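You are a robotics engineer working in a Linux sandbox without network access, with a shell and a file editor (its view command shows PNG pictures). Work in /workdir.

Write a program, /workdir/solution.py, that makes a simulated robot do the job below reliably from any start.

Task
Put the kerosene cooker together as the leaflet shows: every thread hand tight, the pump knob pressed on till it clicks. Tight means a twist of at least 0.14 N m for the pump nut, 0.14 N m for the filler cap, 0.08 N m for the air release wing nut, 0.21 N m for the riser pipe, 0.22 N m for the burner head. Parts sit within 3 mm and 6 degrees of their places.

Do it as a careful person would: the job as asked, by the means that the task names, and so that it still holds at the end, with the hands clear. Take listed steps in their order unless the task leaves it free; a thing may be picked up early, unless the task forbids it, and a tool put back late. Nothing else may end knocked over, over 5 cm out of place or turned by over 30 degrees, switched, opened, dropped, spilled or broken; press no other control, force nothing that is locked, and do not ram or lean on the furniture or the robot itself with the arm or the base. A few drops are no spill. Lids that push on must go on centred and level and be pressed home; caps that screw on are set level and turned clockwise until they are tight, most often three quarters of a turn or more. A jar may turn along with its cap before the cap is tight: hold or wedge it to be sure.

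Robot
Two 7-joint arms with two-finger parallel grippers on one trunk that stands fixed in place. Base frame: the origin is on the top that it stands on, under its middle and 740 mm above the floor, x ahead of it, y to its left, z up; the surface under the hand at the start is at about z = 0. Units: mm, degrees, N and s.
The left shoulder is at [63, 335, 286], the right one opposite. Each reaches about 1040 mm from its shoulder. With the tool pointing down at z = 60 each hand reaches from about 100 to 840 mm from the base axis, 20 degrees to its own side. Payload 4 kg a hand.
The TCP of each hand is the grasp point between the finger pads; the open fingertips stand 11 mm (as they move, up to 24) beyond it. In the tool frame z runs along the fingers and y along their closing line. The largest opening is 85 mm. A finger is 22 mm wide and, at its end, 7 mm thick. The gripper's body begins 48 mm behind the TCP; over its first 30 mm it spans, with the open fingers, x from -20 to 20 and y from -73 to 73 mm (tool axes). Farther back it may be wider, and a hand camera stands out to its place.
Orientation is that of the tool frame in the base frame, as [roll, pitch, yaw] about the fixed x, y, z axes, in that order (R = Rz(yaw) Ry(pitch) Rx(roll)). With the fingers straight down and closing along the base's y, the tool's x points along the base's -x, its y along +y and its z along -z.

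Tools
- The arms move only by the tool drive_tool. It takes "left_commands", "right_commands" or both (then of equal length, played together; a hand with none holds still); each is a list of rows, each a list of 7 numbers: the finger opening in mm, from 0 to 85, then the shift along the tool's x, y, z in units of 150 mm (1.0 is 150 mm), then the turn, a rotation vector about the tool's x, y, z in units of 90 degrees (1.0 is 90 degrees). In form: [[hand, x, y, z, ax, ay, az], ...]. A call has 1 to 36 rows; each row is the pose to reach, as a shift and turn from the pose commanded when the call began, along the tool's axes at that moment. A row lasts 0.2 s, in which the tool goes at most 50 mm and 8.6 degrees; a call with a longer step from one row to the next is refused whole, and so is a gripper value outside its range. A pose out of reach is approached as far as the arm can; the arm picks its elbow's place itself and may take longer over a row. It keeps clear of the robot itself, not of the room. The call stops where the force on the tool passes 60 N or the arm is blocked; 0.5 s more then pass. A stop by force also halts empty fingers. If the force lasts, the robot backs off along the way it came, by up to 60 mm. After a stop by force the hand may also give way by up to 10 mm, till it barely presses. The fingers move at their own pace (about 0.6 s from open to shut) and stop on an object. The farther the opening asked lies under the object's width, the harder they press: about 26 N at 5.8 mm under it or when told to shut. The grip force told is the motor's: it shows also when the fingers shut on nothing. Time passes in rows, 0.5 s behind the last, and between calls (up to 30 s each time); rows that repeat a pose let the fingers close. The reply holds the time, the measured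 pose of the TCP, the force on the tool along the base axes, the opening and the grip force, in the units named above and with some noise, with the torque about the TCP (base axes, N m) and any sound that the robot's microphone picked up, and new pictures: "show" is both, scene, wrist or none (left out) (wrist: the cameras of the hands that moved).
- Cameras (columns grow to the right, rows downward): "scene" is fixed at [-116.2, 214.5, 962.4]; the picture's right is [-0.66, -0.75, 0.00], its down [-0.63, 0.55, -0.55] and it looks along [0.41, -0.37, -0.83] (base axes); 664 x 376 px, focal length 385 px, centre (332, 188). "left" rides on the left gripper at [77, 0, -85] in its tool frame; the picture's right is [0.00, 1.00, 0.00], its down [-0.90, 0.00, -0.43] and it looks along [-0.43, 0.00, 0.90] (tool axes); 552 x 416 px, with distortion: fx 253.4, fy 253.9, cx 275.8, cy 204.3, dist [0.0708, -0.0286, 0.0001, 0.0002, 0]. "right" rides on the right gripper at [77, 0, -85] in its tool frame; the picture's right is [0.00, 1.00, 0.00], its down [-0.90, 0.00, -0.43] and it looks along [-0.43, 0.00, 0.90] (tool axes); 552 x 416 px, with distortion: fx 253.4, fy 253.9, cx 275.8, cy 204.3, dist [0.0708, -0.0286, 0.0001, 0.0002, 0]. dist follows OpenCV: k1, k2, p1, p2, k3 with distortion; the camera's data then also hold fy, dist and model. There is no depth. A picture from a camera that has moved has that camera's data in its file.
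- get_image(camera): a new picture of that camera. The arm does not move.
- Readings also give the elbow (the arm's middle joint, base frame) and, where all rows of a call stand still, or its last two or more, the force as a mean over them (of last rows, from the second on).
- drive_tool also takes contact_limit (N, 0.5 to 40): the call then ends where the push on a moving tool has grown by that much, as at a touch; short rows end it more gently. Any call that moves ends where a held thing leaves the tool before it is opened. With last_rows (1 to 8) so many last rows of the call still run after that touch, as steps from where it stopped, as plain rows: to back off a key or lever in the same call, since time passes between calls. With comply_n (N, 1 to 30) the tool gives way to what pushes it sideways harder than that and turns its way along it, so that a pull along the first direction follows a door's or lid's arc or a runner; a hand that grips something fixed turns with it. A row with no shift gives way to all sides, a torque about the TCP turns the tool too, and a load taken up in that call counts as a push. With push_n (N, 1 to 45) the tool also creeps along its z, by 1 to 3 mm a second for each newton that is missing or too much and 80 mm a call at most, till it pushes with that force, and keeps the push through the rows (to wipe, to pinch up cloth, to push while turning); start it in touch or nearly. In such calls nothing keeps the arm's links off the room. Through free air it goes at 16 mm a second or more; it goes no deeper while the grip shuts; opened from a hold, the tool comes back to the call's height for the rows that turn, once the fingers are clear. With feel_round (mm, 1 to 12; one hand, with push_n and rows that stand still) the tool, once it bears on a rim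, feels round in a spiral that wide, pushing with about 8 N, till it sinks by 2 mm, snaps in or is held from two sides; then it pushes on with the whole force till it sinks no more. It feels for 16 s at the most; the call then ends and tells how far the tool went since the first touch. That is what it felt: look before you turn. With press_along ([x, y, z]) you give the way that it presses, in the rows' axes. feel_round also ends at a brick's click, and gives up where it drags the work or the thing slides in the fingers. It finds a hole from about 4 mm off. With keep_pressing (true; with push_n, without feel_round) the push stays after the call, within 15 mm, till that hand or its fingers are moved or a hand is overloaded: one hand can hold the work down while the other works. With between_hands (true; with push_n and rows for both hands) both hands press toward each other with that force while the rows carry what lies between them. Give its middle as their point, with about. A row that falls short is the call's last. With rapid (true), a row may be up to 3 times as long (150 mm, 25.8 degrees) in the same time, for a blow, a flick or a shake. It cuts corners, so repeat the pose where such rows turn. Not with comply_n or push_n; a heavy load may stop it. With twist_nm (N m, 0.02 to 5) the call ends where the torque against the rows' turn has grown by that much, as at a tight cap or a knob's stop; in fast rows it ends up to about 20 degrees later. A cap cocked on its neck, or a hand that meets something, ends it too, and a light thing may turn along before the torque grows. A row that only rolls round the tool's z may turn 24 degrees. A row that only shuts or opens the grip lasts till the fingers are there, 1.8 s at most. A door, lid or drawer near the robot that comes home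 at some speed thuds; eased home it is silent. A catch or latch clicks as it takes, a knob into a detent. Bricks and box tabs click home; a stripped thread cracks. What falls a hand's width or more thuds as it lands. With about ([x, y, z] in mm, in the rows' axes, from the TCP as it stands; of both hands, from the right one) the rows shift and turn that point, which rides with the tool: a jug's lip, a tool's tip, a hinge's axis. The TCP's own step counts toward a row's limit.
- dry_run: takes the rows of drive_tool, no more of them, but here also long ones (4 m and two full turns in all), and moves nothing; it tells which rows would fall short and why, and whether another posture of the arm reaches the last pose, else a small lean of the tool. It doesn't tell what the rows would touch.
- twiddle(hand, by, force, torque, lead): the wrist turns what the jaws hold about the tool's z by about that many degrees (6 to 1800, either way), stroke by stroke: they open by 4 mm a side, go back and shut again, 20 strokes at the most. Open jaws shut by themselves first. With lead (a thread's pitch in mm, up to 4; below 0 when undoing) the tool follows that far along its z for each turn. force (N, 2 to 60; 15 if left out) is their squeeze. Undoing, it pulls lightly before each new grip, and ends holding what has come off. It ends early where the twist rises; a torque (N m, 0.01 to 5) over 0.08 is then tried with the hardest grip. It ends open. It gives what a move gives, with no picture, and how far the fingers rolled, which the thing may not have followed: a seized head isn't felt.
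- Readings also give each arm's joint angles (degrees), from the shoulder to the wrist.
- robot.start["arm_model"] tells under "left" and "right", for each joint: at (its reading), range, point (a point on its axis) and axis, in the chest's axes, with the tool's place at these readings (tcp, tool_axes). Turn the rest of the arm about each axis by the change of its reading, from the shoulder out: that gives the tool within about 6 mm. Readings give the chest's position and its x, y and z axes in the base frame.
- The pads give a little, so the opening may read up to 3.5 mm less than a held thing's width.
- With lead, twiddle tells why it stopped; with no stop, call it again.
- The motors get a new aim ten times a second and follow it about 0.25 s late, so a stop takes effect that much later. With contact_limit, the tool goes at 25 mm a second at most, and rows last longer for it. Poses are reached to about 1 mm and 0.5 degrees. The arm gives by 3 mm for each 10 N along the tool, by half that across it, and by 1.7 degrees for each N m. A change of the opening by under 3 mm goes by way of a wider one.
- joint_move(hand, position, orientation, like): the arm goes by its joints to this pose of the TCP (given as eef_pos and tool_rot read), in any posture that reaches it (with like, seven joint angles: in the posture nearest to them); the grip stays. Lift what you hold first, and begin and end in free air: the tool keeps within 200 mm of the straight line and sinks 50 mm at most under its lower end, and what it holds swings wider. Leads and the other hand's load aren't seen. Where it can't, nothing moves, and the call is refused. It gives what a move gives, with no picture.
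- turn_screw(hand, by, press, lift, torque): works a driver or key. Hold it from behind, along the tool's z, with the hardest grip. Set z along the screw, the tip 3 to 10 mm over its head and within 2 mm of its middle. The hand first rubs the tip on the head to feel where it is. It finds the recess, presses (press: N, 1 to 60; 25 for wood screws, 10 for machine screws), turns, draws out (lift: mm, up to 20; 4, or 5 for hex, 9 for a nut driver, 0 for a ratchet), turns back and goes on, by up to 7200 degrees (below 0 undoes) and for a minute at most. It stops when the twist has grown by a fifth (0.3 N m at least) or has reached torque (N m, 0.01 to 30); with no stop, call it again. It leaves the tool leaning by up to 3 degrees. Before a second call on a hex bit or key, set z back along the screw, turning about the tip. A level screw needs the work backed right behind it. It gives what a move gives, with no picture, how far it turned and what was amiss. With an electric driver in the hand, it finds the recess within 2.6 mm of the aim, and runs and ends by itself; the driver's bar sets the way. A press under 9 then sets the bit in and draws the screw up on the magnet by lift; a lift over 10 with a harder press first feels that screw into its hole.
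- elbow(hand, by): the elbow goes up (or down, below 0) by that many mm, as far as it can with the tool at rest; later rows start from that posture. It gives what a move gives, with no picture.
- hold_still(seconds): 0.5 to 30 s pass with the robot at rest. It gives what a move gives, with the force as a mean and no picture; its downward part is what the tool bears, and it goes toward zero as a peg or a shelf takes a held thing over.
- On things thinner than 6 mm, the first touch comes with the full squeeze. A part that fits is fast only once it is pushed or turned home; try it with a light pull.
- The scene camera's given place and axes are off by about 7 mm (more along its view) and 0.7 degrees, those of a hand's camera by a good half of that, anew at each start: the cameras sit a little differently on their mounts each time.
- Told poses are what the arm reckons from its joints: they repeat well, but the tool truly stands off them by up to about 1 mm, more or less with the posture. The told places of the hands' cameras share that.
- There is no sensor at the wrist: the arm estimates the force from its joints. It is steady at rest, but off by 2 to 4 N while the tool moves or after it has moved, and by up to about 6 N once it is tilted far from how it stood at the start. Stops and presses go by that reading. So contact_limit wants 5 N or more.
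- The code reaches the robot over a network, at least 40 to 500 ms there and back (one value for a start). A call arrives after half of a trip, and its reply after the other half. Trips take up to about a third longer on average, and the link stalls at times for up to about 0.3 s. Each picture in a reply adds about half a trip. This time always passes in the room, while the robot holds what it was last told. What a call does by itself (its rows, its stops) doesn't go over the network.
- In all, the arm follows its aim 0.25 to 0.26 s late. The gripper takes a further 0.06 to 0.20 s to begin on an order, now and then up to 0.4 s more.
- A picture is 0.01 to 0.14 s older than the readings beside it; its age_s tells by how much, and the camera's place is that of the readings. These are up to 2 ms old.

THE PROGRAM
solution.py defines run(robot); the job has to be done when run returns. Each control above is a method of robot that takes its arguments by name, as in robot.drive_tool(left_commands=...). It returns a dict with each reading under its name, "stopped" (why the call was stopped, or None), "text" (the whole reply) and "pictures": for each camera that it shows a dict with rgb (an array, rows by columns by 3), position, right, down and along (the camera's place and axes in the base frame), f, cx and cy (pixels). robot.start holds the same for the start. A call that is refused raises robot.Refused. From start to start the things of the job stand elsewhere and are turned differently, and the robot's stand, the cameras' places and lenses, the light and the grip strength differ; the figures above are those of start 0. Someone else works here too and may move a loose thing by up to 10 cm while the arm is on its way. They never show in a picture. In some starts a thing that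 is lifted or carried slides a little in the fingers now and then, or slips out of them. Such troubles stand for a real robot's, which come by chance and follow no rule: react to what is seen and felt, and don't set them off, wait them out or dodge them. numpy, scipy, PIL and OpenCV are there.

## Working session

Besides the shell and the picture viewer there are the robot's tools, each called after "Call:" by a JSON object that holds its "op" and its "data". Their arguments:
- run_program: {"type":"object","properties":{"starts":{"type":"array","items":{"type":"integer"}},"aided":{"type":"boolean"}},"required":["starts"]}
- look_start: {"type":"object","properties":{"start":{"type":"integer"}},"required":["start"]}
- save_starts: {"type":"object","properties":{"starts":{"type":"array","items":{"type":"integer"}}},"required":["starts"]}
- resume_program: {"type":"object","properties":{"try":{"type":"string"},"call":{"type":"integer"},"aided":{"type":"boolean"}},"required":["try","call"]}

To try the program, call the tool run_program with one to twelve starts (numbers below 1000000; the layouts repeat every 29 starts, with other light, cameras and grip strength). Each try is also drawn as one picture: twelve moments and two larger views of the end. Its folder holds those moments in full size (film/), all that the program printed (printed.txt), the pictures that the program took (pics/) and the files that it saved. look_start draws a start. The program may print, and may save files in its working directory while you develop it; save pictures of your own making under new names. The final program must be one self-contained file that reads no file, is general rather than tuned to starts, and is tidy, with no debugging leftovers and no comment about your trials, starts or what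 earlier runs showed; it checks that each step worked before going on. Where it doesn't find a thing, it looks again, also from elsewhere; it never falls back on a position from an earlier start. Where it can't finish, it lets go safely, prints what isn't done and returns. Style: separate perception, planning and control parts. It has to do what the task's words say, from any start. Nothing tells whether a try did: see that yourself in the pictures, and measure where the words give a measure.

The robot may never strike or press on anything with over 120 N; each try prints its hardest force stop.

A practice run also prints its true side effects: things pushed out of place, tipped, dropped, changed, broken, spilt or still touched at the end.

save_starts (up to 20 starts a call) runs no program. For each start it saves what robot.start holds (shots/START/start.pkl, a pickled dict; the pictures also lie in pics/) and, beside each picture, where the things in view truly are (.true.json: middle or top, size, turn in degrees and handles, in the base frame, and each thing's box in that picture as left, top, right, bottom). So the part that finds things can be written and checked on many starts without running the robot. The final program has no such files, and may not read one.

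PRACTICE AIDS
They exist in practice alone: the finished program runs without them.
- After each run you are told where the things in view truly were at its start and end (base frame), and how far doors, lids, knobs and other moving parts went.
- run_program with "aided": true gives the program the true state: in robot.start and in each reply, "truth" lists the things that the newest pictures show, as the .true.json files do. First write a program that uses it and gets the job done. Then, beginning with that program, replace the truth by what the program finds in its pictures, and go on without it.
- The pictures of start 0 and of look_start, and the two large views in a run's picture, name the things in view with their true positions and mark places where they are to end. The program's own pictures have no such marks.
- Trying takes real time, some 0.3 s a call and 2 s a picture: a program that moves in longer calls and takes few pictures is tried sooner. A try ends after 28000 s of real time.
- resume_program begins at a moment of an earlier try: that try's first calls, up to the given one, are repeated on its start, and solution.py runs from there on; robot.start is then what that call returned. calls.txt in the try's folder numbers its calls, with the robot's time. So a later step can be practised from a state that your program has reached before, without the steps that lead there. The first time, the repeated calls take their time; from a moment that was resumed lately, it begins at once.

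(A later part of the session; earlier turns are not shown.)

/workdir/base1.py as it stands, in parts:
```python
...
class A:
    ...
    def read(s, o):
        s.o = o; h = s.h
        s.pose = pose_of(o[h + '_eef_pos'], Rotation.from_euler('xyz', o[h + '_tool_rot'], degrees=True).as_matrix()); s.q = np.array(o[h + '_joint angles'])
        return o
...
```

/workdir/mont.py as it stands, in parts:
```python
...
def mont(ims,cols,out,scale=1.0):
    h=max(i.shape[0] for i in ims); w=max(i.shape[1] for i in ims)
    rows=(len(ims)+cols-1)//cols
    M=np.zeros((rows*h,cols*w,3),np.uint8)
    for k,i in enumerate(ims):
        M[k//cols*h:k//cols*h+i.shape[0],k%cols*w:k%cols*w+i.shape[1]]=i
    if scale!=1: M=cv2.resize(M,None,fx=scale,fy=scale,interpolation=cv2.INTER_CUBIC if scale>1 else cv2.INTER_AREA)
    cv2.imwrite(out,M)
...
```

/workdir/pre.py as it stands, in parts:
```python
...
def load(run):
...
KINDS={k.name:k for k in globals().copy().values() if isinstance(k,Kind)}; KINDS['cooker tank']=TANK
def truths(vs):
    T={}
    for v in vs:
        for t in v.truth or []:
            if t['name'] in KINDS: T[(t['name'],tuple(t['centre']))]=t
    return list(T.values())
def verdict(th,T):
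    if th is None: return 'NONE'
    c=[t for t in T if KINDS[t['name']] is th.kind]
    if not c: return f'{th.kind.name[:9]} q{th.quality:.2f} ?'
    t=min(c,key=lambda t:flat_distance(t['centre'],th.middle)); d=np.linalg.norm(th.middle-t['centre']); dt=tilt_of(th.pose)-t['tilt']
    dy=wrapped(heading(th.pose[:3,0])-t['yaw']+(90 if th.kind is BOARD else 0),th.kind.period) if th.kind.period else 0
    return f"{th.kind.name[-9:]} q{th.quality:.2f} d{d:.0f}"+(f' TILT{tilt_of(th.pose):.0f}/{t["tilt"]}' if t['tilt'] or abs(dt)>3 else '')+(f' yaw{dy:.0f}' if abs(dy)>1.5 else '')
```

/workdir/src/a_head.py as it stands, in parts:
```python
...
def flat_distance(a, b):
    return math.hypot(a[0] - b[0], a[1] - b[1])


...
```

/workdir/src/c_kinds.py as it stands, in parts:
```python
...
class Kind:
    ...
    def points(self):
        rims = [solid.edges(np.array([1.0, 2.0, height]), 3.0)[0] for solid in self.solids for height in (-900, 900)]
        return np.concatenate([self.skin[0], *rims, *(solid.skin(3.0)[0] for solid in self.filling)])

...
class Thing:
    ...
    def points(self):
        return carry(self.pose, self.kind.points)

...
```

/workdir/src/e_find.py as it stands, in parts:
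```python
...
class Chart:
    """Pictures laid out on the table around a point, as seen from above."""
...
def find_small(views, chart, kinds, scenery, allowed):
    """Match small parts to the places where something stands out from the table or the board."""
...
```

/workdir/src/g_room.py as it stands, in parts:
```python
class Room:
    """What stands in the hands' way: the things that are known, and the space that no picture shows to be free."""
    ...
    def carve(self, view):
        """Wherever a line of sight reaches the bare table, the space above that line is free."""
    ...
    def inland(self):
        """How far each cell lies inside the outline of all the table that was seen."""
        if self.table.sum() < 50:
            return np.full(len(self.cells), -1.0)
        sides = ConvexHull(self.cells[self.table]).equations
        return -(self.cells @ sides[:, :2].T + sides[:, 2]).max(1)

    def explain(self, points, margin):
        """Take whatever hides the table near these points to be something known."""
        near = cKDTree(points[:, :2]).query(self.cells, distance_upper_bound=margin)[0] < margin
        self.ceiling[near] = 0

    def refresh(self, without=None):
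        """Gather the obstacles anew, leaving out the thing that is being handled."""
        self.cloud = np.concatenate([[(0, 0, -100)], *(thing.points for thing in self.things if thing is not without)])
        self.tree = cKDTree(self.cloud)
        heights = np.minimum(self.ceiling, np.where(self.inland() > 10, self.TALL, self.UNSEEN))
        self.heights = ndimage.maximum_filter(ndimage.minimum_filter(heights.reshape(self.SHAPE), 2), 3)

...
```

```bash
cd /workdir; cat >> pre.py <<'E'
def load_cal(r):
    al=load(r); sc,m=pickle.load(open(f'runs/{r}/large.pkl','rb'))
    for v in al: v.lens.mount=m[v.side]
    return al,[Thing(KINDS[n],p) for n,p in sc]
E
cat > g7.py <<'E'
exec(open('pre.py').read())
ims=[]
for r in sys.argv[1:]:
    al,sc=load_cal(r); T=truths(al); vs=[v for v in al if v.tag in('first','survey')]; t0=time.time()
    room=Room([0,0,900])
    for v in vs: room.carve(v)
    for t in sc: room.explain(t.points,20)
    room.refresh()
    big=cKDTree(np.concatenate([t.points[:,:2] for t in sc if t.kind is not BOARD])); inl=room.inland().reshape(room.SHAPE)
    tall=ndimage.binary_dilation(ndimage.binary_opening(room.heights>=150,np.ones((9,9))),iterations=1)
    def allowed(c):
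        i=tuple(np.round((c[:2]-room.CORNER)/10).astype(int))
        return big.query(c[:2])[0]>9 and inl[i]>5 and not tall[i] and min(flat_distance(c,f) for f in ((60,330),(60,-330),(-10,0)))>58 and flat_distance(c,sc[0].middle)<620
    ch=Chart(vs,sc[0].middle,630,3.0)
    things,spots,odd=find_small(vs,ch,SMALL_PARTS,sc,allowed)
    chosen=[]
    for t in sorted(things,key=lambda t:-t.quality):
        if all(t.kind is not u.kind and flat_distance(t.middle,u.middle)>18 for u in chosen): chosen.append(t)
    def rival(t): return max([u.quality for u in things if u is not t and (u.kind is t.kind)!=(flat_distance(t.middle,u.middle)<18)]+[0])
    print(r,len(spots),'spots',len(things),'things %.0fs'%(time.time()-t0),' | '.join(verdict(t,T)+' r%.2f'%rival(t) for t in chosen))
    pickle.dump([(t.kind.name,t.pose) for t in chosen],open(f'runs/{r}/small.pkl','wb'))
    im=cv2.cvtColor(np.uint8(np.clip(odd*400,0,255)),cv2.COLOR_GRAY2BGR)
    for s in spots: c=(s-ch.cells[0,0])/3; cv2.circle(im,(int(c[1]),int(c[0])),8,(0,0,255),1)
    for t in T:
        if KINDS[t['name']] in SMALL_PARTS: c=(np.array(t['centre'])-ch.cells[0,0])/3; cv2.circle(im,(int(c[1]),int(c[0])),11,(0,255,0),1)
    ims.append(im[::-1,::-1][60:-40])
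mont(ims,4,'tmp/m1.png')
E
python g7.py 016_start{21,0,9,18,2,3,4,24}
```

```text
016_start21 40 spots 129 things 35s pump nut q0.74 d1 r0.43 | iser pipe q0.71 d0 r0.43 | urner cap q0.64 d1 r0.43 | iller cap q0.62 d1 r0.21 |  wing nut q0.62 d1 r0.40 | pump knob q0.62 d2 r0.37 | ming dish q0.60 d1 r0.28 | burner he q0.59 ? r0.32 | re washer q0.55 d1 r0.33 | urner cap q0.51 d1 r0.41
016_start0 45 spots 129 things 40s pump nut q0.65 d1 r0.34 | iller cap q0.62 d1 r0.19 | rner head q0.59 d0 r0.35 | urner cap q0.59 d2 r0.38 |  wing nut q0.55 d0 yaw-2 r0.35 | re washer q0.53 d1 r0.29 | pump knob q0.47 d1 r0.32 | ming dish q0.42 d1 TILT23/21 r0.25 | urner cap q0.41 d500 TILT85/0 r0.38 | iser pipe q0.29 d12 TILT91/94 r0.32
016_start9 44 spots 126 things 46s pump knob q0.70 d1 r0.45 | iller cap q0.62 d1 r0.18 | pump nut q0.60 d1 r0.43 | ming dish q0.59 d1 r0.28 | re washer q0.59 d1 r0.26 | iser pipe q0.57 d1 r0.43 | urner cap q0.55 d2 r0.37 |  wing nut q0.54 d1 yaw3 r0.39 | rner head q0.51 d4 TILT74/70 r0.30 | urner cap q0.48 d1 r0.45
016_start18 36 spots 112 things 33s pump nut q0.75 d1 r0.43 | pump knob q0.70 d0 r0.42 | iser pipe q0.67 d1 r0.40 | urner cap q0.64 d1 r0.35 | ming dish q0.64 d2 r0.30 | re washer q0.62 d1 r0.30 | urner cap q0.61 d1 r0.42 |  wing nut q0.60 d1 r0.43 | iller cap q0.49 d1 r0.21 | rner head q0.47 d3 TILT70/71 r0.35
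016_start2 34 spots 127 things 38s pump nut q0.66 d1 r0.48 | urner cap q0.63 d2 TILT15/12 r0.31 | ming dish q0.62 d1 r0.28 | iller cap q0.61 d1 r0.19 | urner cap q0.59 d1 r0.46 | pump knob q0.58 d1 r0.46 |  wing nut q0.58 d1 r0.45 | re washer q0.55 d1 r0.32 | burner he q0.53 ? r0.27 | iser pipe q0.34 d28 TILT0/94 r0.48
016_start3 33 spots 130 things 37s pump nut q0.68 d2 r0.40 | urner cap q0.66 d1 r0.34 | pump knob q0.62 d2 r0.38 | iser pipe q0.62 d1 r0.40 | ming dish q0.59 d2 r0.31 | iller cap q0.58 d2 r0.21 | rner head q0.56 d2 r0.28 | re washer q0.55 d2 r0.31 |  wing nut q0.54 d2 yaw-2 r0.38 | urner cap q0.40 d12 TILT14/90 r0.38
016_start4 48 spots 131 things 44s iller cap q0.69 d1 r0.22 |  wing nut q0.66 d1 r0.44 | pump nut q0.61 d2 r0.38 | pump knob q0.61 d1 TILT180/180 r0.41 | urner cap q0.60 d1 r0.25 | iser pipe q0.58 d2 r0.44 | ming dish q0.57 d1 r0.25 | re washer q0.57 d2 r0.28 | urner cap q0.44 d1 r0.41 | rner head q0.26 d32 TILT165/0 r0.25
016_start24 38 spots 135 things 40s iller cap q0.64 d1 r0.21 | pump knob q0.59 d3 TILT180/180 r0.34 | pump nut q0.57 d1 r0.41 | iser pipe q0.57 d1 r0.41 | re washer q0.55 d1 r0.24 |  wing nut q0.50 d0 yaw5 r0.41 | urner cap q0.49 d1 TILT180/0 r0.36 | urner cap q0.46 d1 r0.36 | ming dish q0.46 d4 r0.24 | rner head q0.28 d20 TILT160/71 r0.33
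```

View /workdir/tmp/m1.png

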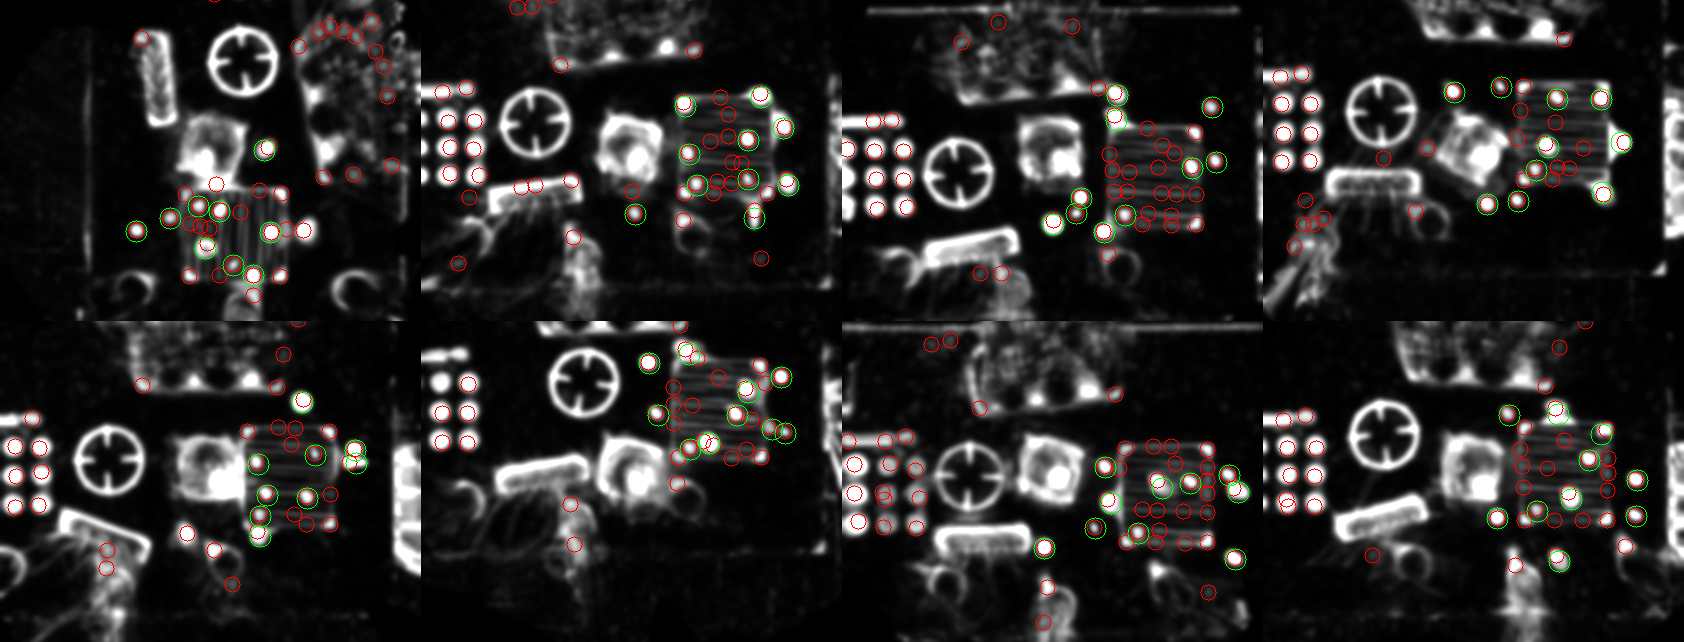

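```bash
cd /workdir/src; wc -l *.py; cat a_head.py b_shapes.py c_hand.py
```

```text
  101 a_head.py
  148 b_shapes.py
   42 base0.py
   42 c_hand.py
  117 c_kinds.py
   27 c_shapes0.py
  195 d_view.py
   28 e_calib.py
  214 e_find.py
   45 f_kin.py
   65 g_room.py
   72 h_arm.py
   66 h_arm0.py
   65 i_route.py
   32 j_survey.py
 1259 total
"""Assemble the kerosene cooker of the leaflet with a two-armed robot."""
import copy
import itertools
import math
from dataclasses import dataclass, field
from functools import cached_property, lru_cache

import cv2
import numpy as np
from scipy import ndimage
from scipy.spatial import ConvexHull, cKDTree
from scipy.spatial.distance import cdist
from scipy.spatial.transform import Rotation

# =============================================================================
# Geometry (mm and degrees; a pose is a 4 x 4 matrix)
# =============================================================================

X, Y, Z = np.eye(3)


def unit(v):
    v = np.asarray(v, float)
    return v / np.maximum(np.linalg.norm(v, axis=-1, keepdims=True), 1e-9)


def pose_of(position=(0, 0, 0), axes=np.eye(3)):
    pose = np.eye(4)
    pose[:3, :3], pose[:3, 3] = axes, position
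    return pose


def shift(x=0.0, y=0.0, z=0.0):
    return pose_of((x, y, z))


def turn(axis, degrees=1.0):
    return pose_of(axes=Rotation.from_rotvec(np.multiply(axis, math.radians(degrees))).as_matrix())


def inverse(pose):
    return pose_of(-pose[:3, :3].T @ pose[:3, 3], pose[:3, :3].T)


def carry(pose, points):
    return np.asarray(points, float) @ pose[:3, :3].T + pose[:3, 3]


def nudge(six):
    """The pose for a shift and a rotation vector."""
    return shift(*six[:3]) @ turn(six[3:])


def rotation_vector(pose):
    return Rotation.from_matrix(pose[:3, :3]).as_rotvec(degrees=True)


def angle_between(a, b):
    return math.degrees(math.acos(np.clip(unit(a) @ unit(b), -1, 1)))


def tilt_of(pose):
    return angle_between(pose[:3, 2], Z)


def heading(v):
    return math.degrees(math.atan2(v[1], v[0]))


def bearing(degrees):
    return np.array([math.cos(math.radians(degrees)), math.sin(math.radians(degrees)), 0.0])


def wrapped(degrees, period=360.0):
    return (degrees + period / 2) % period - period / 2


def flat_distance(a, b):
    return math.hypot(a[0] - b[0], a[1] - b[1])


def lattice(*axes):
    return np.stack(np.meshgrid(*axes, indexing="ij"), -1).reshape(-1, len(axes))


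def span(reach, step):
    return np.arange(-int(reach / step), int(reach / step) + 1) * float(step)


def shifted(pose, offsets):
    poses = np.tile(pose, (len(offsets), 1, 1))
    poses[:, :3, 3] += offsets
    return poses


def beads(corners, spacing=25):
    """Points strung along a chain of straight lines."""
    return np.concatenate([np.linspace(a, b, 2 + int(np.linalg.norm(np.subtract(b, a)) / spacing))
                           for a, b in itertools.pairwise(corners)])


class Lathe:
    """A solid of revolution about an upright axis; its outline (radius, height) runs anticlockwise."""

    def __init__(self, outline, at=(0, 0)):
        self.at = np.array([*at, 0.0])
        self.a = np.array(outline, float)
        self.b = np.roll(self.a, -1, axis=0)
        self.normal = unit((self.b - self.a)[:, ::-1] * [1, -1])
        self.faces = np.flatnonzero(self.a[:, 0] + self.b[:, 0] > 0)

    def _points(self, radius, angle, height):
        return np.stack(np.broadcast_arrays(radius * np.cos(angle), radius * np.sin(angle), height), -1)

    def edges(self, eye, spacing):
        """Points, tangents and outward directions of the creases and outlines that may show from the eye."""
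        eye = eye - self.at
        away, facing = max(math.hypot(eye[0], eye[1]), 1e-6), math.atan2(eye[1], eye[0])
        found = []
        for k in self.faces:
            (r, z), n, before = self.a[k], self.normal[k], self.normal[k - 1]
            if r > 0:
                count = max(8, int(2 * math.pi * r / spacing))
                angle = np.arange(count) * 2 * math.pi / count
                sight = np.c_[away * np.cos(angle - facing) - r, np.full(count, eye[2] - z)]
                front, front_before = sight @ n > 0, sight @ before > 0
                angle = angle[front | front_before if n @ before < 0.87 else front != front_before]
                out = unit(n + before)
                found.append((self._points(r, angle, z), self._points(1, angle + math.pi / 2, 0),
                              self._points(out[0], angle, out[1])))
            if n[0] > 0.05:
                cosine = (n[0] * r - n[1] * (eye[2] - z)) / (n[0] * away)
                if abs(cosine) < 1:
                    run = self.b[k] - self.a[k]
                    count = max(1, round(math.hypot(*run) / spacing))
                    along = np.tile(self.a[k] + np.outer((np.arange(count) + 0.5) / count, run), (2, 1))
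                    angle = facing + np.repeat([-1, 1], count) * math.acos(cosine)
                    found.append((self._points(along[:, 0], angle, along[:, 1]),
                                  self._points(run[0], angle, run[1]), self._points(n[0], angle, n[1])))
        points, tangents, outward = map(np.concatenate, zip(*found))
        return points + self.at, unit(tangents), outward

    def skin(self, spacing):
        """Points spread evenly over the surface, with their normals."""
        found = []
        for k in self.faces:
            run = self.b[k] - self.a[k]
            rings = max(1, round(math.hypot(*run) / spacing))
            for r, z in self.a[k] + np.outer((np.arange(rings) + 0.5) / rings, run):
                count = max(3, int(2 * math.pi * r / spacing))
                angle = np.arange(count) * 2 * math.pi / count
                found.append((self._points(r, angle, z), self._points(self.normal[k, 0], angle, self.normal[k, 1])))
        points, normals = map(np.concatenate, zip(*found))
        return points + self.at, normals

    def hides(self, points, eye):
        """Which of the points lie behind this solid."""
        p, d = points - self.at, eye - points
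        qa, qb, qc = [v[:, None] for v in ((d[:, :2] ** 2).sum(1), (p[:, :2] * d[:, :2]).sum(1), (p[:, :2] ** 2).sum(1))]
        (r0, z0), (r1, z1) = self.a[self.faces].T, self.b[self.faces].T
        pz, dz, flat = p[:, 2:], d[:, 2:], z0 == z1
        with np.errstate(all="ignore"):
            t = (z0[flat] - pz) / dz
            radius = np.sqrt(qa * t * t + 2 * qb * t + qc)
            hit = ((t > 0) & (t < 1) & ((radius - r0[flat]) * (radius - r1[flat]) <= 0)).any(1)
            r0, z0, r1, z1 = r0[~flat], z0[~flat], r1[~flat], z1[~flat]
            slope = (r1 - r0) / (z1 - z0)
            u, v = r0 + slope * (pz - z0), slope * dz
            a, b, c = qa - v * v, qb - u * v, qc - u * u
            root = np.sqrt(b * b - a * c)
            for t in ((-b - root) / a, (-b + root) / a):
                z = pz + t * dz
                hit |= ((t > 0) & (t < 1) & ((z - z0) * (z - z1) <= 0)).any(1)
        return hit


class Plate:
    """A convex outline (x, z), anticlockwise, drawn out along y from `near` to `far` and then placed."""

    def __init__(self, outline, near, far, place=np.eye(4)):
        outline = np.array(outline, float)
        n = len(outline)
        self.corners = carry(place, [(x, y, z) for y in (near, far) for x, z in outline])
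        side = unit((np.roll(outline, -1, axis=0) - outline)[:, ::-1] * [1, -1])
        self.normals = np.array([(x, 0, z) for x, z in side] + [-Y, Y]) @ place[:3, :3].T
        self.offsets = (self.normals @ self.corners.T).max(1)
        self.lines = [line for k in range(n) for line in (
            (k, (k + 1) % n, k, n), (n + k, n + (k + 1) % n, k, n + 1), (k, n + k, k, (k - 1) % n))]

    def edges(self, eye, spacing):
        front = self.normals @ eye > self.offsets
        found = []
        for i, j, f, g in self.lines:
            if front[f] != front[g] or front[f] and self.normals[f] @ self.normals[g] < 0.6:
                run = self.corners[j] - self.corners[i]
                count = max(1, round(np.linalg.norm(run) / spacing))
                found.append((self.corners[i] + np.outer((np.arange(count) + 0.5) / count, run),
                              np.tile(unit(run), (count, 1)), np.tile(unit(self.normals[f] + self.normals[g]), (count, 1))))
        return tuple(map(np.concatenate, zip(*found))) if found else (np.zeros((0, 3)),) * 3

    def skin(self, spacing):
        found = []
        for normal, offset in zip(self.normals, self.offsets):
            corners = self.corners[self.corners @ normal > offset - 1e-6]
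            u = unit(corners[1] - corners[0])
            basis = np.array([u, np.cross(normal, u)])
            low, high = (corners @ basis.T).min(0), (corners @ basis.T).max(0)
            counts = np.maximum(1, np.round((high - low) / spacing)).astype(int)
            cells = (np.array(list(np.ndindex(*counts))) + 0.5) / counts
            points = (low + cells * (high - low)) @ basis + offset * normal
            points = points[(points @ self.normals.T < self.offsets + 1e-6).all(1)]
            found.append((points, np.tile(normal, (len(points), 1))))
        return tuple(map(np.concatenate, zip(*found)))

    def distance(self, points):
        """How far outside the plate each point lies at the least; below zero inside."""
        return (points @ self.normals.T - self.offsets).max(1)

    def hides(self, points, eye):
        rate = (eye - points) @ self.normals.T
        t = (self.offsets - points @ self.normals.T) / np.where(np.abs(rate) < 1e-9, 1e-9, rate)
        enter = np.where(rate <= -1e-9, t, 0).max(1)
        return np.maximum(enter, 0) < np.minimum(np.where(rate > -1e-9, t, 1).min(1), 1)


def rectangle(x0, x1, z0, z1):
    return [(x0, z0), (x1, z0), (x1, z1), (x0, z1)]


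def post(outline, at=(0, 0)):
    """A solid of revolution that is closed on its axis."""
    return Lathe([(0, outline[0][1]), *outline, (0, outline[-1][1])], at)


def skin_of(solids, spacing):
    return tuple(map(np.concatenate, zip(*(solid.skin(spacing) for solid in solids))))


def hidden(points, eye, bodies):
    """Which points lie behind any of the bodies, each given as (solids, pose)."""
    behind = np.zeros(len(points), bool)
    for solids, pose in bodies:
        back = inverse(pose)
        local, local_eye = carry(back, points), carry(back, eye)
        for solid in solids:
            behind[~behind] = solid.hides(local[~behind], local_eye)
    return behind


def fingertip(width):
    """How far the fingertips stand beyond the tool's centre at an opening."""
    return 24.2 - 57.15 + math.sqrt(57.15 ** 2 - (width / 2 - 5) ** 2)


def both_sides(outline, depth):
    return [Plate(outline, -depth, depth, turn(Z, side)) for side in (90, -90)]


def pads(width):
    tip = fingertip(width)
    return both_sides(rectangle(width / 2 + 0.15, width / 2 + 6.8, tip - 37.1, tip), 10.85)


def fingers(width):
    """The fingers, their links and the palm, in the tool's frame."""
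    y, tip, wide = width / 2, fingertip(width), 62 + width / 8
    return (both_sides([(y, tip - 38), (y + 14, tip - 38), (y + 12, tip - 14), (y + 7, tip), (y, tip)], 11)
            + both_sides([(5, -78), (wide, -78), (wide, -62), (y + 31, tip - 46), (y + 13, tip - 35), (y + 1, tip - 38)], 20)
            + [Plate(rectangle(-20, 20, -78, -48), -38, 38)])


WRIST = [Plate([47 * bearing(45 * k + 22.5)[:2] for k in range(8)], 78, 340, turn(X, -90)),
         Plate(rectangle(-54, 100, -130, -76), -19, 19), Plate(rectangle(30, 76, -172, -128), -48, 48)]


@lru_cache(maxsize=None)
def hand_solids(width):
    return fingers(width) + WRIST


@lru_cache(maxsize=None)
def hand_points(width):
    """Points all over the hand, with its camera and wrist."""
    return np.concatenate([skin_of(hand_solids(width), 24)[0], *(plate.corners for plate in hand_solids(width))])


def hand_down(position, camera_side):
    """The tool's pose with the fingers down and the camera on the side of that bearing."""
    return shift(*position) @ turn(Z, camera_side) @ turn(X, 180)
```

```bash
cd /workdir/src; cat c_kinds.py d_view.py
```

```text
@dataclass(frozen=True)
class Hold:
    """A stretch of a part that the pads can close on, along the z of `frame` and across its y."""
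    low: float
    high: float
    width: float
    floor: float                # the fingers stay above this height of the upright part
    frame: tuple = (0.0, 0.0)   # its bearing and distance from the part's axis
    is_round: bool = True


@dataclass(frozen=True)
class Thread:
    travel: float       # from resting on the thread to seated
    pitch: float
    tight: float        # N m


@dataclass(eq=False)
class Kind:
    """A kind of thing. Its frame has the origin under its middle and z up when it stands as in the cooker."""
    name: str
    solids: list
    colour: tuple               # logarithms of green / red and green / blue against grey, and of brightness against the table
    holds: tuple = ()
    rests: tuple = (0,)         # the tilts at which it can lie still
    period: float = 0.0         # the turn about z after which it looks the same; 0 if it is round
    filling: tuple = ()         # solids that take up room but whose edges can't be foretold

    @cached_property
    def skin(self):
        size = np.ptp(skin_of(self.solids, 10)[0], axis=0).prod() ** (1 / 3)
        return skin_of(self.solids, np.clip(size / 14, 2.0, 5.0))

    @cached_property
    def points(self):
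        rims = [solid.edges(np.array([1.0, 2.0, height]), 3.0)[0] for solid in self.solids for height in (-900, 900)]
        return np.concatenate([self.skin[0], *rims, *(solid.skin(3.0)[0] for solid in self.filling)])

    @cached_property
    def hull(self):
        return self.points[ConvexHull(self.points).vertices]

    @cached_property
    def middle(self):
        return np.array([0, 0, self.points[:, 2].max() / 2])

    @cached_property
    def radius(self):
        return np.linalg.norm(self.hull - self.middle, axis=1).max()


@dataclass(eq=False)
class Thing:
    kind: Kind
    pose: np.ndarray
    quality: float = 1.0

    @property
    def points(self):
        return carry(self.pose, self.kind.points)

    @property
    def middle(self):
        return carry(self.pose, self.kind.middle)

    @property
    def body(self):
        return self.kind.solids, self.pose


BRASS, WOOD, IRON = (-0.27, 0.75, -0.2), (-0.25, 0.28, -0.27), (-0.02, 0.02, -0.6)
PUMP_AT, FILLER_AT, AIR_AT = (54, 0), (-54, 0), (0, -56)
SOCKETS = [tuple(97 * bearing(45 + 90 * k)[:2]) for k in range(4)]

TANK = Kind("tank", [
    post([(70, 10), (80, 14), (84, 20), (85, 28), (85, 50), (83.5, 57), (79, 63), (70, 68), (50, 73), (25, 76), (1, 77)]),
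    post([(14.4, 50), (14.4, 103), (10.5, 103), (10.5, 113), (7.6, 113), (7.6, 52)], PUMP_AT),
    post([(15.6, 50), (15.6, 85), (11.6, 85), (11.6, 95), (8.8, 95), (8.8, 52)], FILLER_AT),
    post([(13, 50), (13, 85.4), (4, 85.4), (4, 93.7)]),
    post([(7.5, 50), (7.5, 85.1), (3, 85.1), (3, 92.4)], AIR_AT),
    *(post([(9.5, 0), (9.5, 75), (7.6, 75), (6, 73), (6, 20)], at) for at in SOCKETS)], BRASS, period=360)
BOARD = Kind("parts board", [Plate(rectangle(-150, 150, 0, 8), -135, 135)], WOOD, period=180)
STAND = Kind("washer's stand", [Plate(rectangle(-15, 15, 0, 8), -6, 6)], WOOD, period=180)
RACK = Kind("rod holder", [Plate(rectangle(-132, 132, 0, 40), -25, 25)], WOOD, period=180)
RACK_HOLES = [(52.0 * k, 0.0, 6.0) for k in range(-2, 3)]

WASHER = Kind("fibre washer", [Lathe(rectangle(5, 12.4, 0, 3))], (-0.56, 0.31, -0.28), (Hold(0, 3, 24.8, -2),))
PLUNGER = Kind("pump plunger", [post([(7.3, 0), (7.3, 10), (3, 10), (3, 78), (1.8, 80)])], (-0.03, 0.05, -0.2),
               (Hold(60, 78, 6, 58),), (93,))
WING_NUT = Kind("air release wing nut", [post([(6.5, 0), (6.5, 12)]), Plate(rectangle(-13, 13, 12, 28), -2, 2)], BRASS,
                (Hold(14, 28, 4, 14, is_round=False), Hold(12, 28, 26, 12, (90, 0), False)), (0, 100), 180)
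FILLER_CAP = Kind("filler cap", [Lathe([(0, 10), (12, 10), (12, 0), (17.5, 0), (17.5, 14.5), (14, 17), (0, 17)])],
                  (-1.0, 0.1, -0.7), (Hold(0, 14.5, 35, 4),), (0, 90, 180))
PUMP_NUT = Kind("pump nut", [Lathe([(3.3, 10), (11, 10), (11, 0), (16, 0), (16, 15), (3.3, 15)])], BRASS,
                (Hold(0, 15, 32, 3),), (0, 90, 180))
KNOB = Kind("pump knob", [post([(3, 8), (3, 0), (7.5, 0), (7.5, 9), (13, 12.5), (13, 20), (8, 25)])], (-0.02, 0.02, -0.76),
            (Hold(12.5, 20, 26, 10),), (0, 68, 90, 180))
RISER = Kind("riser pipe", [post([(13.7, 0), (13.7, 15), (6.5, 15), (6.5, 46), (10.5, 47), (10.5, 51), (4.5, 51), (4.5, 63)])],
             BRASS, (Hold(0, 15, 27.4, 3),), (0, 94))
DISH = Kind("priming dish", [Lathe([(5, 0), (26, 0), (26, 13), (24, 13), (24, 2), (5, 2)])], (-0.54, 0.39, -0.4),
            (Hold(0, 13, 52, 2),), (0, 180))
HEAD = Kind("burner head", [post([(11, 0), (11, 14)]), post([(22, 31), (25, 34), (25, 44), (22, 44), (22, 39), (9.4, 39), (9.4, 52)])],
            (-0.2, 0.32, -0.4), (Hold(34, 44, 50, 34),), (0, 70, 162), filling=(post([(10, 14), (18, 22), (18, 31)]),))
INNER_CAP = Kind("inner burner cap", [Lathe([(0, 18), (10.5, 18), (10.5, 0), (13.5, 0), (13.5, 19), (8, 20.5), (0, 21)])],
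                 (0.04, 0.0, -0.13), (Hold(0, 19, 27, 9),), (0, 90, 180))
OUTER_CAP = Kind("outer burner cap", [Lathe([(0, 25), (18, 25), (18, 0), (21, 0), (21, 26), (12, 28.3), (0, 29)])], IRON,
                 (Hold(0, 26, 42, 12),), (0, 90, 180))
LEG = Kind("cooker leg", [post([(6, 0), (6, 185), (3.5, 185), (3.5, 193), (1, 199)])], (0.22, -0.25, -0.7),
           (Hold(155, 182, 12, 155),), (90,))
PAN_SUPPORT = Kind("pan support", [
    Lathe(rectangle(88, 105, 0, 3)), *(Lathe(rectangle(4, 11, 0, 4), at) for at in SOCKETS),
    *(Plate([(88, 3), (105, 3), (105, 22), (44, 22), (44, 12)], -2, 2, turn(Z, 90 * k)) for k in range(4))], IRON,
    tuple(Hold(9, 22, 4, 8, (90 * k, 56), False) for k in range(4)), period=90)
SMALL_PARTS = (WASHER, WING_NUT, FILLER_CAP, PUMP_NUT, KNOB, RISER, DISH, HEAD, INNER_CAP, OUTER_CAP)


TABLE_TINT = np.float32([0.23, 0.10])


class Lens:
    """Where a camera sits on what carries it, and how it sees the colour of the table."""

    def __init__(self, mount):
        self.mount, self.table = mount, None

    def learn_table(self, views):
        tints = np.concatenate([view.tint[view.open > 0] for view in views])
        self.table = np.median(tints[tints[:, 0] > 0.7 * np.percentile(tints[:, 0], 92)], axis=0)


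def camera_pose(picture):
    axes = np.array([picture["right"], picture["down"], picture["along"]]).T
    return pose_of(picture["position"], Rotation.from_matrix(axes).as_matrix())


class View:
    """A picture, with the pose of the tool that carried the camera and the opening of its fingers."""

    def __init__(self, picture, lens, tool=np.eye(4), width=None):
        self.lens, self.tool, self.width = lens, tool, width
        self.focal = np.array([picture["f"], picture.get("fy", picture["f"])])
        self.centre = np.array([picture["cx"], picture["cy"]]) - 0.5
        self.radial = np.array(picture.get("dist", (0, 0)))[:2]
        self.rgb = cv2.GaussianBlur(np.asarray(picture["rgb"], np.float32), (0, 0), 0.6)
        self.open = np.zeros(self.rgb.shape[:2], np.uint8)
        self.open[3:-3, 3:-3] = 255

    @property
    def pose(self):
        return self.tool @ self.lens.mount

    @property
    def eye(self):
        return self.pose[:3, 3]

    def project(self, points):
        local = carry(inverse(self.pose), points)
        xy = np.clip(local[..., :2] / np.maximum(local[..., 2:], 1e-3), -4, 4)
        r2 = np.minimum((xy ** 2).sum(-1, keepdims=True), 2.2)
        return xy * (1 + self.radial[0] * r2 + self.radial[1] * r2 ** 2) * self.focal + self.centre

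    def rays(self, pixels):
        bent = (np.asarray(pixels, float) - self.centre) / self.focal
        xy = bent
        for _ in range(5):
            r2 = (xy ** 2).sum(-1, keepdims=True)
            xy = bent / (1 + self.radial[0] * r2 + self.radial[1] * r2 ** 2)
        return unit(np.concatenate([xy, np.ones_like(xy[..., :1])], -1)) @ self.pose[:3, :3].T

    def on_plane(self, pixels, height):
        rays = self.rays(pixels)
        return self.eye + rays * (height - self.eye[2]) / np.minimum(rays[..., 2:], -1e-3)

    def shows(self, pixels):
        return sample(self.open, pixels) > 250

    def silhouette(self, clouds, margin):
        """A mask over the convex hulls of some sets of points."""
        mask = np.zeros_like(self.open)
        for cloud in clouds:
            hull = cv2.convexHull(np.round(self.project(cloud) * 8).astype(np.int32))
            cv2.fillConvexPoly(mask, hull, 255, shift=3)
        return cv2.dilate(mask, disc(margin)) > 0

    def mask_fingers(self):
        self.open[self.silhouette([carry(self.tool, plate.corners) for plate in fingers(self.width)], 2)] = 0
        return self

    @cached_property
    def tint(self):
        """The logarithms of green over red and of green over blue."""
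        logs = np.log(cv2.GaussianBlur(self.rgb, (0, 0), 1.0) + 6)
        return logs[..., 1:2] - logs[..., ::2]

    @cached_property
    def bare(self):
        """A mask of the bare table: patches of its colour, with the glare that they shade into."""
        green, blue = self.tint[..., 0] / self.lens.table[0], self.tint[..., 1] - self.lens.table[1]
        bright = np.log(cv2.GaussianBlur(self.rgb[..., 1], (0, 0), 1.0) + 25)
        steep = [np.hypot(*np.gradient(cv2.GaussianBlur(image, (0, 0), 1.0))) for image in (green, bright)]
        smooth = self.open * ((green > 0.15) & (np.abs(blue) < 0.17) & (steep[0] < 0.045) & (steep[1] < 0.05))
        count, patches = cv2.connectedComponents(cv2.morphologyEx(smooth, cv2.MORPH_OPEN, disc(3)), connectivity=4)
        sure = ndimage.mean(green > 0.78, patches, np.arange(count)) > 0.3
        sure[0] = False
        return cv2.dilate(np.uint8(255) * sure[patches], disc(1))

    @cached_property
    def colour(self):
        """The tint against grey, and the logarithm of the brightness against that of the table nearby."""
        bright, bare = np.log(self.rgb[..., 1] + 6), np.float32(self.bare[::8, ::8] > 0)
        level = (cv2.GaussianBlur(bare * bright[::8, ::8], (0, 0), 7) + 0.01 * np.median(bright)) / (cv2.GaussianBlur(bare, (0, 0), 7) + 0.01)
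        return np.dstack([self.tint - self.lens.table + TABLE_TINT, bright - cv2.resize(level, bright.shape[::-1])]).astype(np.float32)

    @cached_property
    def flow(self):
        """The strength of edges with twice their direction, as two channels."""
        gx, gy = (cv2.Sobel(self.rgb, cv2.CV_32F, *d, scale=0.25) for d in ((1, 0), (0, 1)))
        tensor = np.dstack([(gx * gx - gy * gy).sum(2), 2 * (gx * gy).sum(2)])
        tensor /= (self.rgb.mean(2, keepdims=True) + 40) ** 2
        tensor /= np.linalg.norm(tensor, axis=2, keepdims=True) + 0.12 ** 2
        return cv2.GaussianBlur(tensor * (self.open[..., None] > 0), (0, 0), 1.0)


def disc(radius):
    return cv2.getStructuringElement(cv2.MORPH_ELLIPSE, (2 * radius + 1,) * 2)


def sample(image, pixels):
    """The image at an array of pixel positions, interpolated."""
    flat = np.asarray(pixels, np.float32).reshape(-1, 2)
    count = len(flat)
    grid = np.zeros((count // 512 + 1, 512, 2), np.float32)
    grid.reshape(-1, 2)[:count] = flat
    values = cv2.remap(image, grid, None, cv2.INTER_LINEAR).reshape(-1, *image.shape[2:])[:count]
    return values.reshape(np.shape(pixels)[:-1] + image.shape[2:])


def contour(view, solids, pose, others=(), spacing=2.5):
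    """The visible edge points of a body (in its own frame), with their pixels and normals in the picture."""
    eye = carry(inverse(pose), view.eye)
    step = spacing * np.linalg.norm(eye) / view.focal[0]
    points, tangents, outward = map(np.concatenate, zip(*(solid.edges(eye, step) for solid in solids)))
    pixels = view.project(carry(pose, points))
    keep = view.shows(pixels)
    keep[keep] = ~hidden(carry(pose, points + 0.25 * outward)[keep], view.eye, [(solids, pose), *others])
    points, pixels = points[keep], pixels[keep]
    along = unit(view.project(carry(pose, points + 0.1 * tangents[keep])) - pixels)
    return points, pixels, along[:, ::-1] * [1, -1]


def edge_match(view, solids, pose, trials, others, spacing):
    """How well a body's edges meet the picture's at each of some poses near the given one: (sums, count)."""
    points, _, normals = contour(view, solids, pose, others, spacing)
    wanted = np.c_[normals[:, 0] ** 2 - normals[:, 1] ** 2, 2 * normals.prod(1)]
    moved = points @ trials[:, :3, :3].transpose(0, 2, 1) + trials[:, None, :3, 3]
    return (sample(view.flow, view.project(moved)) * wanted).sum((1, 2)), len(points)


def nearest_edges(view, pixels, normals, sigma):
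    """For each pixel: how far along its normal the likeliest edge lies, and how clear it is (0 to 1)."""
    steps = span(math.ceil(2.5 * sigma) + 1, 0.5)
    line = pixels[:, None] + steps[:, None] * normals[:, None]
    along = (normals[:, ::-1] * [1, -1])[:, None]
    profile = sum(sample(view.rgb, line + k * along) for k in (-1, 0, 1)) / 3
    slope = np.linalg.norm(profile[:, 2:] - profile[:, :-2], axis=-1) / (profile[:, 1:-1].mean(-1) + 40)
    before, here, after = slope[:, :-2], slope[:, 1:-1], slope[:, 2:]
    clarity = here ** 2 / (here ** 2 + 0.06 ** 2) * ((here >= before) & (here > after)) * view.shows(line[:, 2:-2])
    best = np.argmax(clarity * here ** 0.25 * np.exp(-0.5 * (steps[2:-2] / sigma) ** 2), axis=1)
    pick = np.arange(len(pixels)), best
    fine = (before[pick] - after[pick]) / np.minimum(before[pick] - 2 * here[pick] + after[pick], -1e-9) / 2
    return steps[2:-2][best] + 0.5 * np.clip(fine, -0.5, 0.5), clarity[pick]


@dataclass
class Fit:
    values: np.ndarray
    support: float      # the share of the model's edges that the pictures confirm
    count: int
    spread: np.ndarray  # the standard error of each value


def fit_edges(scene, start, slack, sigmas=(3, 2, 1.2, 0.8, 0.8), spacing=2.5):
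    """Adjust some values until the edges of bodies meet those in the pictures.

    scene(values) lists (view, solids, their pose, bodies in front); slack tells how far
    each value is expected to be from its start."""
    start, slack = np.array(start, float), np.array(slack, float)
    values, info = start.copy(), np.diag(slack ** -2.0)
    miss = clarity = np.zeros(0)
    for sigma in sigmas:
        found = []
        for view, solids, pose, others in scene(values):
            points, pixels, normals = contour(view, solids, pose, others, spacing)
            offset, clear = nearest_edges(view, pixels, normals, sigma)
            found.append((points, normals, (pixels * normals).sum(1) + offset, clear))

        def misses(trial):
            return np.concatenate([(view.project(carry(pose, points)) * normals).sum(1) - goal
                                   for (view, _, pose, _), (points, normals, goal, _) in zip(scene(trial), found)])

        clarity, miss = np.concatenate([f[3] for f in found]), misses(values)
        jacobian = np.array([(misses(values + 0.01 * e) - miss) / 0.01 for e in np.eye(len(values))]).T
        for _ in range(4):
            weight = clarity / (1 + (miss / (0.6 * sigma)) ** 2) ** 2
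            info = jacobian.T @ (weight[:, None] * jacobian) + np.diag(slack ** -2.0)
            step = -np.linalg.solve(info, jacobian.T @ (weight * miss) + (values - start) / slack ** 2)
            values, miss = values + step, miss + jacobian @ step
    support = float(np.mean(clarity * np.exp(-0.5 * (miss / 0.8) ** 2))) if len(miss) else 0.0
    return Fit(values, support, len(miss), np.sqrt(np.diag(np.linalg.inv(info))))
```

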